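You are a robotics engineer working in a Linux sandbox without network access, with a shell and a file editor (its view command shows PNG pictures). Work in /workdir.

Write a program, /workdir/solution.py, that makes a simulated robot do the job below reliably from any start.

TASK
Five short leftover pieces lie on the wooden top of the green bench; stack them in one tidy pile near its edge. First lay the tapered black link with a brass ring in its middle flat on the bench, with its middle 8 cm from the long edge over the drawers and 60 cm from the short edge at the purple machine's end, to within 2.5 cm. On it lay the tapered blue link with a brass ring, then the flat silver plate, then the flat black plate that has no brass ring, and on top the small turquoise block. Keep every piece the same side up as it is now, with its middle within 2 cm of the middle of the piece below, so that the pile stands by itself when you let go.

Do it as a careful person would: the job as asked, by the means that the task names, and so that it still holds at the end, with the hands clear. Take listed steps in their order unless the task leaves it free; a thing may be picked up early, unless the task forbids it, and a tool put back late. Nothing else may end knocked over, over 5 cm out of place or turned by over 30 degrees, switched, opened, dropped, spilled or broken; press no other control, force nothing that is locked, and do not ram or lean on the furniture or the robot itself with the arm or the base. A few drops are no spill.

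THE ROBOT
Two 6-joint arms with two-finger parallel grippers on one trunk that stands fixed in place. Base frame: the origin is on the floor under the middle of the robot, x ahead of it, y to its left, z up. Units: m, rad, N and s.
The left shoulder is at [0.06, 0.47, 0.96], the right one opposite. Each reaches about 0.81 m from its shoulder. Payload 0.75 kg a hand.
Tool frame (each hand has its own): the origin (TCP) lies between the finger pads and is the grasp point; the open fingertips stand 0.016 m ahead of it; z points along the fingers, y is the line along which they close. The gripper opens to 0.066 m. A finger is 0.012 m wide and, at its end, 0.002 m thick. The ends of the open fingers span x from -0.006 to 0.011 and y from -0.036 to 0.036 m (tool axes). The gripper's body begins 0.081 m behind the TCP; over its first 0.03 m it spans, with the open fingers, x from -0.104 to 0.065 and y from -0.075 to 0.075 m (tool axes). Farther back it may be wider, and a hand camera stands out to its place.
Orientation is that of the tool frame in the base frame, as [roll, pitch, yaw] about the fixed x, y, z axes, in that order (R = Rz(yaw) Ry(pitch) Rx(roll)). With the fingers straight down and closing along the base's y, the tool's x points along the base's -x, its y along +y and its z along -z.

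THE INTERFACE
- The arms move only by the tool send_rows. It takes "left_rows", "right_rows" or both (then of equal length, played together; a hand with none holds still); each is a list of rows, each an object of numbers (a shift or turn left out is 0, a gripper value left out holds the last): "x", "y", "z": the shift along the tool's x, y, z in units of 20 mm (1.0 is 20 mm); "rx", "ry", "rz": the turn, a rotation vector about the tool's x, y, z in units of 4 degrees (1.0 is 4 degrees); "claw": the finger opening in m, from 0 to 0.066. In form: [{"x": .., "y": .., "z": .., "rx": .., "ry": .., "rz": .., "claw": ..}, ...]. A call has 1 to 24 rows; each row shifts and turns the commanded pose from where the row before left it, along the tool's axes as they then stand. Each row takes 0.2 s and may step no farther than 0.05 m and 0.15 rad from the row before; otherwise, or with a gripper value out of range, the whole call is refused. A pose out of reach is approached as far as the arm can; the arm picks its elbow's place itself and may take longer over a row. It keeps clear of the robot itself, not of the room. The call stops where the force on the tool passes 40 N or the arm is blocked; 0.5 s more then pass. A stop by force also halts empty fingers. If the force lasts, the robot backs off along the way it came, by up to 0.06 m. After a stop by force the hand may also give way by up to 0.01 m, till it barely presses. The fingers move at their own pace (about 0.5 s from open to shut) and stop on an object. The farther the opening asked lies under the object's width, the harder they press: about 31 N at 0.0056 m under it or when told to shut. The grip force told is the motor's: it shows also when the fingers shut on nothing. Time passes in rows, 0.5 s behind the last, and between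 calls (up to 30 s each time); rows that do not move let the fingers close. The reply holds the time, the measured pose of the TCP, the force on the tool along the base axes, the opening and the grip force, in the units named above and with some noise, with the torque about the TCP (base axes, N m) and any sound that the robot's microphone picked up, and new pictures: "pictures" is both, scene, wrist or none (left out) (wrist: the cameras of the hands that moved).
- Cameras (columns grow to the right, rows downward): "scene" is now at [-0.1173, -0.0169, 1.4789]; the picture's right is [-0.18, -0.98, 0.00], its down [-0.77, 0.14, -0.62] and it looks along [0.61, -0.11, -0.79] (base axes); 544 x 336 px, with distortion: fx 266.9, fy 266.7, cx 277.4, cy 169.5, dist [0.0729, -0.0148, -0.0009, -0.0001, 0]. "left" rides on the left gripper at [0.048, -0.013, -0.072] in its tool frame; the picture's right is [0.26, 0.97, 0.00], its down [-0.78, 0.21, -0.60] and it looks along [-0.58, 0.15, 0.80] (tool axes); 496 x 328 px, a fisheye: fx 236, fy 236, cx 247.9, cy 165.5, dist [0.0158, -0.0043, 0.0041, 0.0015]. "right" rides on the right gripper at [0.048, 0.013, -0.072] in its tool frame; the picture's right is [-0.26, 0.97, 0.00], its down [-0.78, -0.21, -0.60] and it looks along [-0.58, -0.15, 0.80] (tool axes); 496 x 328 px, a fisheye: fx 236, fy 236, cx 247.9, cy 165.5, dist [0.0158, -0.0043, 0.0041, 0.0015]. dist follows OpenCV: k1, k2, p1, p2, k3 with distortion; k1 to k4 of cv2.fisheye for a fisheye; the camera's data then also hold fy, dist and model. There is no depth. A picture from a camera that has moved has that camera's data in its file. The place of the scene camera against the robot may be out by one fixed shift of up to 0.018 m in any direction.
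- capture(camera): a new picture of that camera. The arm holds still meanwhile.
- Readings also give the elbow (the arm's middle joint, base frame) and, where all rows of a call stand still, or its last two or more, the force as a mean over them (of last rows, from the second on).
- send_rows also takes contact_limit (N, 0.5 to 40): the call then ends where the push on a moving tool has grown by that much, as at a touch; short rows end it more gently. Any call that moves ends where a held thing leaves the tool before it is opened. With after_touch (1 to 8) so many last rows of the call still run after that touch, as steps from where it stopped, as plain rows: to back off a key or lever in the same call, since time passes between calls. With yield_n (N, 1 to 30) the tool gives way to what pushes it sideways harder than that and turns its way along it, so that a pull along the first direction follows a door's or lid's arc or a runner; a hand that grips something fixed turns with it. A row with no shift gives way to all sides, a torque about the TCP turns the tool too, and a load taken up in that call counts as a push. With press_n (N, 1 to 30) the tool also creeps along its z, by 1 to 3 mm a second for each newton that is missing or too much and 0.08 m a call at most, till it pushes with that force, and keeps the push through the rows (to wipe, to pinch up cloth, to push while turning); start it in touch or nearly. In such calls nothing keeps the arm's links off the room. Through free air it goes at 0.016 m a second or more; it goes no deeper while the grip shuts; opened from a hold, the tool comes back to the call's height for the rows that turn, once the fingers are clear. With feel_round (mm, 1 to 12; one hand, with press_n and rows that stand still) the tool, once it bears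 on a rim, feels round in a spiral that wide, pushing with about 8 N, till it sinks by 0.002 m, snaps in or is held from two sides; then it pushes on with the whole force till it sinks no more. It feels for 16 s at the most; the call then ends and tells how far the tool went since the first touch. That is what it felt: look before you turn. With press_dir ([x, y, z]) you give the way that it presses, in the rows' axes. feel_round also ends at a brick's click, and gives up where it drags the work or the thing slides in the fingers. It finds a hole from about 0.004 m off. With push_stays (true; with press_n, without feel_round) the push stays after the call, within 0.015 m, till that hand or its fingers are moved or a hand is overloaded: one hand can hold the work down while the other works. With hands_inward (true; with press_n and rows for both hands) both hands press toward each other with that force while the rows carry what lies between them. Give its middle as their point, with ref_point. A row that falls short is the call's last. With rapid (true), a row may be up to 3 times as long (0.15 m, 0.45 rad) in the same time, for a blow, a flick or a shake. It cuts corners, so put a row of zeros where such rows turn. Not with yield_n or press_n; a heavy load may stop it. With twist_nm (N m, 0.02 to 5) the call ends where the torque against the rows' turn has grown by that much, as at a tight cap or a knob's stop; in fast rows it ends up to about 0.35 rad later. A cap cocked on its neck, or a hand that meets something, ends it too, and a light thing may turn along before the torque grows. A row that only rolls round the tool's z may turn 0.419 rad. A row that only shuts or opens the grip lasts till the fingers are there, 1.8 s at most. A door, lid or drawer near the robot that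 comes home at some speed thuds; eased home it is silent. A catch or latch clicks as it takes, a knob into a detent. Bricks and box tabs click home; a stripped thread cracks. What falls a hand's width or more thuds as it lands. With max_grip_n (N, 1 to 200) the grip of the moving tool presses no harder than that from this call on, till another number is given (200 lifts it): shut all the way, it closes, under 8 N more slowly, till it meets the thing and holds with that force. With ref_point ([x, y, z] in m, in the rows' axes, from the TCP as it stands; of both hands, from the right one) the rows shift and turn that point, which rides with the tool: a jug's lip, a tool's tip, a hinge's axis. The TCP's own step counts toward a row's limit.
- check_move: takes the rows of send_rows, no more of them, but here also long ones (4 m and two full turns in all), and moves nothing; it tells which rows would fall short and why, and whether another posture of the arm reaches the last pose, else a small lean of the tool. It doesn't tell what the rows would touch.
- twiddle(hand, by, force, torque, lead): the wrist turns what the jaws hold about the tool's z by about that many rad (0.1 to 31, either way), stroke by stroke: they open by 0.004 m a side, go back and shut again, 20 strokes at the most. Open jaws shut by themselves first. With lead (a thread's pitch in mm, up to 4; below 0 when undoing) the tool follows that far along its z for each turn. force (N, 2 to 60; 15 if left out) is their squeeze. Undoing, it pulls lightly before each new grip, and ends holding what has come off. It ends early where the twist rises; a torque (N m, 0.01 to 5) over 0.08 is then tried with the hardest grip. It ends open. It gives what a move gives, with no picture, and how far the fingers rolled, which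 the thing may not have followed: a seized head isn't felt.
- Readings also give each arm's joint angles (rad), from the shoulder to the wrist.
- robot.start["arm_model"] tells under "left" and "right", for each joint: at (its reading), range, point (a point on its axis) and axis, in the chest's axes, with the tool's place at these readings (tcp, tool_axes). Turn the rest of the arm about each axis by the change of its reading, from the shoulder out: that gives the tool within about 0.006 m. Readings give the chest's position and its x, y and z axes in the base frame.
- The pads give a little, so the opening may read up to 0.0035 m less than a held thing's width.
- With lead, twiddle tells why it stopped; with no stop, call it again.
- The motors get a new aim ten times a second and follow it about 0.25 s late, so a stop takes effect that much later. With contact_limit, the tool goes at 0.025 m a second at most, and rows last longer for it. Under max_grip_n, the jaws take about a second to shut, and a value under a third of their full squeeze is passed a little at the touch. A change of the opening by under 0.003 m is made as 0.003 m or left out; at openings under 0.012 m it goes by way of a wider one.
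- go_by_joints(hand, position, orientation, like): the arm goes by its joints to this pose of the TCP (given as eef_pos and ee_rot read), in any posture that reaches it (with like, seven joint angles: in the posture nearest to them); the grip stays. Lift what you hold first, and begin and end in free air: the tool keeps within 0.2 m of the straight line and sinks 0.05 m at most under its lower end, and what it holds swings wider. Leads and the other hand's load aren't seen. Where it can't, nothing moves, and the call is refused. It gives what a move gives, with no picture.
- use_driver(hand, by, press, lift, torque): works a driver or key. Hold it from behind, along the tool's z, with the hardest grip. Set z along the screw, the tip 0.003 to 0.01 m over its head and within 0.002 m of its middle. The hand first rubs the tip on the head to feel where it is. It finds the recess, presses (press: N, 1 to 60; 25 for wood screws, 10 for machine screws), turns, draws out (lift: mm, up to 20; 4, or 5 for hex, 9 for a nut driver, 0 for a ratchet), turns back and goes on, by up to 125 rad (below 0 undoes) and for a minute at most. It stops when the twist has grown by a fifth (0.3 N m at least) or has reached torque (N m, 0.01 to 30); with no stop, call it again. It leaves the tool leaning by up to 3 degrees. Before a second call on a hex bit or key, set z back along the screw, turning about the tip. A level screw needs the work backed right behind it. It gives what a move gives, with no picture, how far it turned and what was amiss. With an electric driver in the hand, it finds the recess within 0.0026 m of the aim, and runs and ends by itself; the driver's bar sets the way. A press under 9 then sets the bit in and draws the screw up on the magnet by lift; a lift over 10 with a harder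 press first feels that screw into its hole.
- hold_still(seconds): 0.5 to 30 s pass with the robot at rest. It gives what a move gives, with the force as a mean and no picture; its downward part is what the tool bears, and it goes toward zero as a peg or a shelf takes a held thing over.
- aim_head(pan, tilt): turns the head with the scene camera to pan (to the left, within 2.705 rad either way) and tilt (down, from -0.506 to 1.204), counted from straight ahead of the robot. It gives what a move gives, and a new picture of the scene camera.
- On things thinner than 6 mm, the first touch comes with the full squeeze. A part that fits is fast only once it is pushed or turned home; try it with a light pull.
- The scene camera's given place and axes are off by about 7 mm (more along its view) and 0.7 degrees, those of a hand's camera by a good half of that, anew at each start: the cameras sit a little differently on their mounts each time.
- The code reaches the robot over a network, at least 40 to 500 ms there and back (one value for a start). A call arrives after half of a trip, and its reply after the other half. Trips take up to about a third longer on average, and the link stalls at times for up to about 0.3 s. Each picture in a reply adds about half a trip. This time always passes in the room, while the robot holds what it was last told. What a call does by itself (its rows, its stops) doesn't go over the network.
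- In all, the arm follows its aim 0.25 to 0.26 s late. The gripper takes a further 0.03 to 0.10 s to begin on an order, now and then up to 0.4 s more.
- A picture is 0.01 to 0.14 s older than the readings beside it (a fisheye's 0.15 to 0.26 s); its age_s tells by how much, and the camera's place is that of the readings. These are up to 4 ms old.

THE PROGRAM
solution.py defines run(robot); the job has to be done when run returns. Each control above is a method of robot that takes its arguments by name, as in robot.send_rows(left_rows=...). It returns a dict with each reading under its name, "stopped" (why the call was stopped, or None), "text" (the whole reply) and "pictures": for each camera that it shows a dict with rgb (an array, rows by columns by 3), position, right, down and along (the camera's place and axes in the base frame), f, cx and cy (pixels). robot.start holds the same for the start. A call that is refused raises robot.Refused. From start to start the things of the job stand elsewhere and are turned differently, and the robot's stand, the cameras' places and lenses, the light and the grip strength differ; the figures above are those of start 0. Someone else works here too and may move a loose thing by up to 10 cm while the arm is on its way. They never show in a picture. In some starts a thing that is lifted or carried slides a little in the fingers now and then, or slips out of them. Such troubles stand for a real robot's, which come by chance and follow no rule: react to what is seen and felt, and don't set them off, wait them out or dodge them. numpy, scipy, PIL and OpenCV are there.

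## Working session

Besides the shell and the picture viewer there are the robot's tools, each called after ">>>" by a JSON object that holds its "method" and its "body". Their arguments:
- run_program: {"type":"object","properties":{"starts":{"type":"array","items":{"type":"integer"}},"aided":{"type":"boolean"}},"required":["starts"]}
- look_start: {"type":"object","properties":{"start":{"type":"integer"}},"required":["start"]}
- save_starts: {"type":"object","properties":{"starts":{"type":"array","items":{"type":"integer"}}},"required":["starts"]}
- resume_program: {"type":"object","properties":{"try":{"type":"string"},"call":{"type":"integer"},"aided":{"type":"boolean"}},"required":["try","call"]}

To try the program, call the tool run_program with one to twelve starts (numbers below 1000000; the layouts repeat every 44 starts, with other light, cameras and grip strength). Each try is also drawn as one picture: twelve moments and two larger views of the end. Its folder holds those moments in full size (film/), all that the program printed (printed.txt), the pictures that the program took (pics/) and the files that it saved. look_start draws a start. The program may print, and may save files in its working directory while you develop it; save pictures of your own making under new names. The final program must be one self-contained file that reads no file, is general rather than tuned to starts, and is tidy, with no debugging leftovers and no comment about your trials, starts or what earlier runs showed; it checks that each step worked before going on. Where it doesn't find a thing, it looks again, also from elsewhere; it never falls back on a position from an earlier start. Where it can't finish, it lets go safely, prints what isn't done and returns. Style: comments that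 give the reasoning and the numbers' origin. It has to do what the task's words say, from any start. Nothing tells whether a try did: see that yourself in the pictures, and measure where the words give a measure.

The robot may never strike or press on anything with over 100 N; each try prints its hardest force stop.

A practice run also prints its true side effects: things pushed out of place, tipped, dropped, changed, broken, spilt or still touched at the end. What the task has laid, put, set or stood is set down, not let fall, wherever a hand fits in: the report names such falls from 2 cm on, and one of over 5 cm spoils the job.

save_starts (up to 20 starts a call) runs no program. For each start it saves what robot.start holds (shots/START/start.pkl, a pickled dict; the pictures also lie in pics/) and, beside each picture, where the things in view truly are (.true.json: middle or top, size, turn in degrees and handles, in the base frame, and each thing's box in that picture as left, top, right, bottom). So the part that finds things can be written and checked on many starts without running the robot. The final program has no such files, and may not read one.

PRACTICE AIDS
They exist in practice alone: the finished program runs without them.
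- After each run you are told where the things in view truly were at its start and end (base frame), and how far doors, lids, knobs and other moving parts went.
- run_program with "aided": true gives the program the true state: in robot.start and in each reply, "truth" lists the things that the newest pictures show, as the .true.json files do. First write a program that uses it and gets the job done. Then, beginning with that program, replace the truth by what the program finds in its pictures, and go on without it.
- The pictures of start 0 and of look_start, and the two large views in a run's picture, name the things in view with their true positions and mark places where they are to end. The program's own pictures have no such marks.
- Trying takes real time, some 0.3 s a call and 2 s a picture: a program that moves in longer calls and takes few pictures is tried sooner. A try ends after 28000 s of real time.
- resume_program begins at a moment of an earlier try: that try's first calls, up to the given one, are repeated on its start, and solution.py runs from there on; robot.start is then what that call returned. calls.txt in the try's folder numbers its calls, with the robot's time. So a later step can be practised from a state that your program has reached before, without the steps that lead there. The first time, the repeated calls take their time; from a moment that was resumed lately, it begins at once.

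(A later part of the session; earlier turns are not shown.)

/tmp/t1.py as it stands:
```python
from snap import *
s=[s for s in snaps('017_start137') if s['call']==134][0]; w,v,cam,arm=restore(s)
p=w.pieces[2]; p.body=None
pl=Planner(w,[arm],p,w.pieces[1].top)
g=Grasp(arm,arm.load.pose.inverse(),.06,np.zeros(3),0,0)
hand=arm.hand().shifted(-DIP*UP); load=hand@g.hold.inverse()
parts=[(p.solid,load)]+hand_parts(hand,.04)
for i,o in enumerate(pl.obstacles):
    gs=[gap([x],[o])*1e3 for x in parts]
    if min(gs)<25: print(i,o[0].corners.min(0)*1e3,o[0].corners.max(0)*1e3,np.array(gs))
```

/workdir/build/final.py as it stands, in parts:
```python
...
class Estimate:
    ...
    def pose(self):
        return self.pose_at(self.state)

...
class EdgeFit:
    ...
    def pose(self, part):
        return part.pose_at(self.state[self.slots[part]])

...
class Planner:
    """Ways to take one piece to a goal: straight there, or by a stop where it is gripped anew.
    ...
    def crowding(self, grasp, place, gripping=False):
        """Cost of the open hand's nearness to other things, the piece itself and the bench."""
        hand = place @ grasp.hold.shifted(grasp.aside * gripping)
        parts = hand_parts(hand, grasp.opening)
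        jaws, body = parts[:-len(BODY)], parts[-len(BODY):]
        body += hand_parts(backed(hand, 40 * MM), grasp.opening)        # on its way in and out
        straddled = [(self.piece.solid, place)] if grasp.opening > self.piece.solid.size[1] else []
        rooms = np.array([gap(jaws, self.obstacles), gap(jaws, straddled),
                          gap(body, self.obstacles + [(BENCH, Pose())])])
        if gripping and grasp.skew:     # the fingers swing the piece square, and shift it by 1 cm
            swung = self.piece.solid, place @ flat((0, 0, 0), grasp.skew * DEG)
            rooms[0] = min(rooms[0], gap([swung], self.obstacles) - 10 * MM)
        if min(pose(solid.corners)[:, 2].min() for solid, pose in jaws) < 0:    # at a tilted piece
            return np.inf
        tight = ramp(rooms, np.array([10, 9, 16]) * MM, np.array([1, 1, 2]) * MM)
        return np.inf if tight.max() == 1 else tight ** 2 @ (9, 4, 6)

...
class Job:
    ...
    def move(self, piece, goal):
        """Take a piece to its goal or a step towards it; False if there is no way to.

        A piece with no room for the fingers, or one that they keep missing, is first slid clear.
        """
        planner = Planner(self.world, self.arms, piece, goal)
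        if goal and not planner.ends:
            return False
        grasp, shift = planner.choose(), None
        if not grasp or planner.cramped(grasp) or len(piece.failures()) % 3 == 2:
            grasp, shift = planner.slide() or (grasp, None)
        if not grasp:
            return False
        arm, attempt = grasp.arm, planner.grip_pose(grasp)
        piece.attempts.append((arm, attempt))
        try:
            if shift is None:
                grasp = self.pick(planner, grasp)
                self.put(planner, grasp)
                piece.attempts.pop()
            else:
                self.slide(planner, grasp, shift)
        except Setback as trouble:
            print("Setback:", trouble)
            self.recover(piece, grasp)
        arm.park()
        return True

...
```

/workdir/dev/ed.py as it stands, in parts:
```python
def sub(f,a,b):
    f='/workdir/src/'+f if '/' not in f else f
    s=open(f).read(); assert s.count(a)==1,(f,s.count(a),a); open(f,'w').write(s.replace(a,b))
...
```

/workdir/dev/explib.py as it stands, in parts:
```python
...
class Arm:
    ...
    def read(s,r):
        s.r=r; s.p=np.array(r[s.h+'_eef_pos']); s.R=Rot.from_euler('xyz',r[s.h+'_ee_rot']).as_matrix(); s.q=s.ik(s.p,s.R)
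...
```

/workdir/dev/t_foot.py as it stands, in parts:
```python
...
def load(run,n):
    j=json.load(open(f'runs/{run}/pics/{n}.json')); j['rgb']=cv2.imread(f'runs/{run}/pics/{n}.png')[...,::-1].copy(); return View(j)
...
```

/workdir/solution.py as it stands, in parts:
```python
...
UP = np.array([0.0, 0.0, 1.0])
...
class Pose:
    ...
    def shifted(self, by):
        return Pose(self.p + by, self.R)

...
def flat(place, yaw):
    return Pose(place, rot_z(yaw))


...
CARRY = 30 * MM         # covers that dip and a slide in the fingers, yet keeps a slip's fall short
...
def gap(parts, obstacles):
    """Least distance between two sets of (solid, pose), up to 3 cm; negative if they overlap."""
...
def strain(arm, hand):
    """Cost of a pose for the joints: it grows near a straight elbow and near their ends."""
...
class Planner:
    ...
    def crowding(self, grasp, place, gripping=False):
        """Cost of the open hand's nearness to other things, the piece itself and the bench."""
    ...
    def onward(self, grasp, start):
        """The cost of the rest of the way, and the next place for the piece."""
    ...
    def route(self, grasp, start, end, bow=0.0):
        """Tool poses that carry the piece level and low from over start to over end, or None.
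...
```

```bash
cd /workdir && export PYTHONPATH=$PYTHONPATH:dev && cat >> /tmp/t1.py <<'EOF'
start=flat((arm.hand()@arm.load.pose).p,(arm.hand()@arm.load.pose).yaw).shifted(-CARRY*UP)
print(arm.joints, start.p)
c,place=pl.onward(g,start); print(c,place and (place.p,place.yaw))
for e in pl.ends:
    print(strain(arm,e@g.hold),pl.crowding(g,e),pl.route(g,start,e) is not None)
print([x[0].corners.round(3).tolist() for x in w.clutter])
for i,o in enumerate(pl.obstacles):
    gs=[gap([x],[o])*1e3 for x in parts]; print(i,min(gs))
EOF
python /tmp/t1.py; grep -n "def safest_route" -A14 runs/017_start137/solution.py
```

```text
0 [210.  70.   0.] [310. 470.  20.] [25.6 16.7 30.  30.  30.  30.  30.  30.  30. ]
1 [232. 150.   0.] [288. 462.  68.] [30.  20.9 19.8 30.  30.  30.  30.  30.  30. ]
2 [212. 190.   0.] [305. 240.  75.] [30.  30.  30.  30.  30.  30.  30.  23.5 30. ]
[0.6 0.9 0.7 0.1 1.4 2.2] [0.2 0.4 0. ]
inf None
inf 0.0 True
inf 0.0 True
[[[0.052, 1.092, 0.0], [0.052, 1.092, 0.025], [0.152, 1.092, 0.0], [0.152, 1.092, 0.025], [0.152, 1.224, 0.0], [0.152, 1.224, 0.025], [0.052, 1.224, 0.0], [0.052, 1.224, 0.025]]]
0 16.706801625313155
1 19.78232776182412
2 23.472076869014757
3 30.0
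4 30.0
5 30.0
6 30.0
7 30.0
8 30.0
9 30.0
10 30.0
11 30.0
12 30.0
13 30.0
14 30.0
15 30.0
16 30.0
17 30.0
1292:    def safest_route(self, grasp, start, end):
1293-        """The route that keeps most to the bare bench, without being long or hard on the arm."""
1294-        def cost(hands):
1295-            return sum(self.hazard(grasp.arm.reachable(hand) @ grasp.hold.inverse())
1296-                       + 0.1 + 0.05 * min(strain(grasp.arm, hand), 8) for hand in hands)
1297-
1298-        routes = [self.route(grasp, start, end, bow) for bow in np.arange(-120, 121, 20) * MM
1299-                  if abs(bow) <= 0.6 * end.apart(start)]
1300-        return min(filter(None, routes), key=cost, default=None)
1301-
1302-    def _clear(self, grasp, hand):
1303-        """Whether the hand and its load pass here, with the load's middle over the bench."""
1304-        load = hand @ grasp.hold.inverse()
1305-        parts = [(self.piece.solid, load)] + hand_parts(hand, self.piece.solid.size[1])
1306-        return load.p[0] > 0 and gap(parts, self.obstacles) > 8 * MM
```

```bash
cd /workdir && export PYTHONPATH=$PYTHONPATH:dev && cat >> /tmp/t1.py <<'EOF'
pl=Planner(w,[arm],p,None); print(len(pl.stops), arm.camera.state*[57,57,57,57,57,57,1e3,1e3,1e3])
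c,place=pl.onward(g,start); print(c,place and (place.p,place.yaw))
np.set_printoptions(precision=2)
n=0
for c,e in pl.stops:
    if np.isfinite(strain(arm,e@g.hold)) and n<12: n+=1; print(e.p,e.yaw,strain(arm,e@g.hold),pl.crowding(g,e),pl.route(g,start,e) is not None)
print(g.hold.p*1e3,g.hold.R)
EOF
python /tmp/t1.py | tail -20
```

```text
15 30.0
16 30.0
17 30.0
158 [ 0.5  0.3 -0.   1.9  1.8 -1.1 15.3  9.1  4. ]
inf None
[0.08 0.3  0.  ] 0.0 0.0 inf True
[0.08 0.3  0.  ] 3.141592653589793 0.0 inf True
[0.08 0.3  0.  ] -2.3561944901923453 0.0 inf True
[0.08 0.3  0.  ] 1.5707963267948966 0.0 inf True
[0.08 0.3  0.  ] -1.5707963267948968 0.0 inf True
[0.08 0.3  0.  ] 2.356194490192345 0.0 inf True
[0.08 0.3  0.  ] -0.7853981633974485 0.0 inf True
[0.08 0.35 0.  ] 0.0 0.0 inf True
[0.08 0.35 0.  ] 3.141592653589793 0.0 inf True
[0.08 0.35 0.  ] -2.3561944901923453 0.0 inf True
[0.08 0.35 0.  ] 1.5707963267948966 0.0 inf True
[0.08 0.35 0.  ] -1.5707963267948968 0.0 inf True
[-3.43 -0.02 16.43] [[ 0.98  0.01  0.19]
 [ 0.   -1.    0.01]
 [ 0.19 -0.01 -0.98]]
```

```bash
cd /workdir && sed -n 5,32p runs/017_start138/log.txt | cut -c1-330; grep -n "^20[0-5] \|^199 " runs/017_start138/calls.txt | cut -c1-200; python - <<'EOF'
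import pickle,numpy as np
np.set_printoptions(precision=3,suppress=True,linewidth=200)
S=pickle.load(open('runs/017_start138/log.pkl','rb'))[0]
for s in S:
    if 196<=s['call']<=206: print(s['call'],'z %.1f'%(s['z']*1e3),s['path'][-1],s.get('after')-s['path'][-1],s.get('F'))
EOF
```

```text
 13   grip 66 -> 66.0 hand [228.3 -699.7 1125.3]
 14 mount right [-3.4 2.0 3.2]
 17 head strain [0] sc [] su [90] []
 17 SURVEY blal[26 515 -0] 90 err[-1.9 0.3 -0.0] -0.4 | blul[128 763 0] 89 err[-1.3 1.4 0.0] -0.6 | silp[159 378 -0] 89 err[-1.0 0.1 -0.0] -0.7 | blap[56 786 0] 1 err[-1.6 1.1 0.0] 0.6 | turb[267 592 -0] 90 err[-1.2 0.6 -0.0] -0.3  clutter 1
 17 PICK black link left lean 12 skew 0 aside 0 q [-0.92 0.86 0.85 -0.13 1.26 -2.45]
 18   grip 56 -> 56.0 hand [-129.4 1209.6 223.6]
 24 look l hand[18 522 103] moved[-7.4 -15.0 4.7][-1.4 -4.4 1.7] strain[7] sc[89/100 44/100 94/87] su[95 88 43 62]  :: blal[26 513 0] 90 err[-2.4 -1.5 0.0] 0.4 | blap[55 787 0] 4 err[-3.3 2.4 0.0] 3.7 | turb[265 592 -0] 91 err[-3.3 0.9 -0.0] 1.1
 26   settle n2 first [-1 2 -4] miss [0.7 -0.1 -1.9] lag [4 -3 1 -10]
 27 look l hand[27 521 48] moved[1.1 -0.5 -1.1][0.1 -0.0 -0.2] strain[4] sc[90/100 79/13] su[87 67]  :: blal[24 514 0] 90 err[-4.4 -0.9 0.0] 0.1
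 32   settle n5 first [-0 -1 4] miss [0.2 -0.1 -0.4] lag [5 1 1 -8]
 34 look l hand[26 516 19] moved[1.1 0.2 -0.4][0.0 0.1 -0.1] strain[3] sc[87/100] su[81 35]  :: blal[22 513 0] 90 err[-5.7 -1.6 0.0] -0.3
 35   settle n1 first [-0 -1 1] miss [-0.4 -1.2 0.5] lag [4 1 1 -6]
 36   grip 0 -> 35.5 hand [21.2 515.1 20.5]
 37 PUT skew 0
 38   load su [100] state [-0.5 0.1 0.7] [1.1 -0.6 0.6] open 35.4  LOAD[21.5 512.8 29.9] tilt[0.6 -1.2] err[-6.7 -1.3 -1.1] -0.4
 38 look l hand[21 514 51] moved[-0.5 -0.0 0.0][-0.0 0.1 0.0] strain[1] sc[] su[50]  LOAD[20.9 512.8 30.0] tilt[0.5 -1.0] err[-7.2 -1.3 -1.0] -0.4 :: 
 39   settle n1 first [2 1 -4] miss [2.1 0.5 -3.8] lag [-1 12 -5 -6]
 40   carried to [80 600 0] 90
 41   load su [100] state [-0.4 -0.1 1.1] [1.5 -0.1 0.6] open 35.0  LOAD[79.8 599.2 31.9] tilt[-0.2 -0.2] err[-6.3 1.2 -2.1] -0.2 TILT3
 41 look l hand[78 601 54] moved[-1.6 0.2 0.1][0.2 0.5 0.1] strain[2] sc[22/31 59/100 76/22] su[93 35]  LOAD[78.0 599.5 32.0] tilt[0.0 0.2] err[-8.0 1.5 -2.0] -0.1 TILT3 :: blap[54 787 0] 5 err[-3.5 2.3 0.0] 5.4
 45   settle n4 first [-1 1 -1] miss [0.4 -0.6 -0.3] lag [-0 2 -6 2]
 48   touch miss [1.1 -0.6 -0.4] F [1.4, -1.0, 6.6]
 49   load su [100] state [-0.8 -0.1 0.8] [1.2 -2.3 0.8] open 35.0  LOAD[81.3 599.4 -0.2] tilt[1.3 -0.4] err[-6.7 0.3 -1.2] -0.3 TILT3
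 50   grip 56 -> 56.0 hand [81.6 600.8 21.3]
 52 look l hand[82 610 75] moved[-0.7 -2.5 0.6][-0.1 0.7 -0.3] strain[6] sc[93/100 61/95 74/100 87/86] su[100 57 96 57 55]  :: blal[84 599 -0] 90 err[-5.5 0.1 -0.0] -0.1 | blul[125 766 0] 88 err[-4.0 3.8 0.0] -1.6 | blap[54 786 0] 5 err[-3.8 1.5 0.0] 4.6 | turb[266 594 0] 90 err[-1.9 2.6 0.0] 0.2
 58 head strain [1] sc [90/100 71/100 87/100 82/100 76/100] su [99 96 100 92 100 87] []
 58 SURVEY blal[85 599 0] 90 err[-3.7 0.2 0.0] -0.1 | blul[126 765 0] 89 err[-3.2 3.1 0.0] -1.4 | silp[158 378 -0] 90 err[-1.7 -0.0 -0.0] -0.2 | blap[55 786 0] 4 err[-3.4 1.4 0.0] 3.9 | turb[266 593 -0] 90 err[-2.2 2.1 -0.0] 0.3  clutter 1
 58 SLIDE[21.7 -12.5 0.0] blue link left lean 0 skew 0 aside 0 q [-0.43 0.66 1.16 -0.04 1.38 -1.95]
199:199 395.9 s send_rows
200:200 397.2 s send_rows
201:201 398.1 s send_rows
202:202 398.9 s send_rows
203:203 399.8 s send_rows
204:204 400.8 s send_rows
205:205 401.6 s send_rows
196 z 88.7 [-0.41   0.933  0.774 -0.663  0.95   1.106] [ 0.002  0.002  0.023  0.004 -0.002 -0.003] [-19.0, 8.7, 0.1]
197 z 49.0 [-0.41   0.878  0.772 -0.672  0.949  1.107] [ 0.002  0.054  0.008  0.007  0.002 -0.006] [2.1, 0.0, -5.9]
198 z 57.4 [-0.41   0.878  0.772 -0.672  0.949  1.107] [ 0.002  0.053  0.005  0.007  0.002 -0.006] [2.5, -1.0, -7.0]
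199 z 59.1 [-0.424  0.976  0.736 -0.665  0.94   1.107] [ 0.003  0.007  0.014 -0.     0.004 -0.   ] [-20.4, 10.3, -1.8]
200 z 36.7 [-0.424  0.921  0.736 -0.664  0.937  1.101] [0.003 0.052 0.01  0.003 0.004 0.001] [10.8, -4.6, -3.9]
201 z 44.2 [-0.424  0.97   0.741 -0.67   0.937  1.099] [ 0.     0.001  0.011  0.008 -0.002 -0.005] [3.5, -0.7, 5.3]
202 z 44.0 [-0.42   0.974  0.736 -0.671  0.945  1.103] [-0.004  0.005  0.014  0.009 -0.008 -0.008] [-13.2, 3.5, 1.8]
203 z 39.9 [-0.418  0.923  0.736 -0.671  0.947  1.106] [-0.003  0.055 -0.007  0.007  0.011 -0.006] [20.1, -8.4, -2.1]
204 z 46.9 [-0.418  0.921  0.741 -0.671  0.936  1.106] [-0.003  0.053 -0.007  0.008  0.006 -0.006] [26.2, -10.7, -0.4]
205 z 48.3 [-0.418  0.921  0.741 -0.671  0.936  1.106] [-0.003  0.052 -0.005  0.007  0.004 -0.005] [24.1, -10.8, -0.4]
206 z 48.5 [-0.348  0.74   0.899 -0.691  0.997  1.156] [-0.003  0.046 -0.001  0.003 -0.003 -0.001] [20.9, -8.6, 0.4]
```

```bash
cd /workdir && export PYTHONPATH=$PYTHONPATH:dev && python - <<'EOF'
from ed import sub
sub('src/60_plan.py',"""        if min(pose(solid.corners)[:, 2].min() for solid, pose in jaws) < 0:    # at a tilted piece
            return np.inf
""","""        if gripping and min(pose(solid.corners)[:, 2].min() for solid, pose in jaws) < 0:
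            return np.inf               # at a tilted piece, a finger would meet the bench first
""")
sub('src/70_job.py',"""        except Setback as trouble:
            print("Setback:", trouble)""","""        except (Setback, arm.robot.Refused) as trouble:
            print("Setback:", trouble)""")
EOF
./build.sh dev && awk 'length>100' build/final.py; python -c "import ast;ast.parse(open('solution.py').read())" && python /tmp/t1.py | tail -18 | head -4; cp -r src dev/src_018
```

```text
17 30.0
158 [ 0.5  0.3 -0.   1.9  1.8 -1.1 15.3  9.1  4. ]
8.963062967295535 (array([0.1, 0.4, 0. ]), np.float64(1.5707963267948966))
[0.08 0.3  0.  ] 0.0 0.0 0.0 True
```

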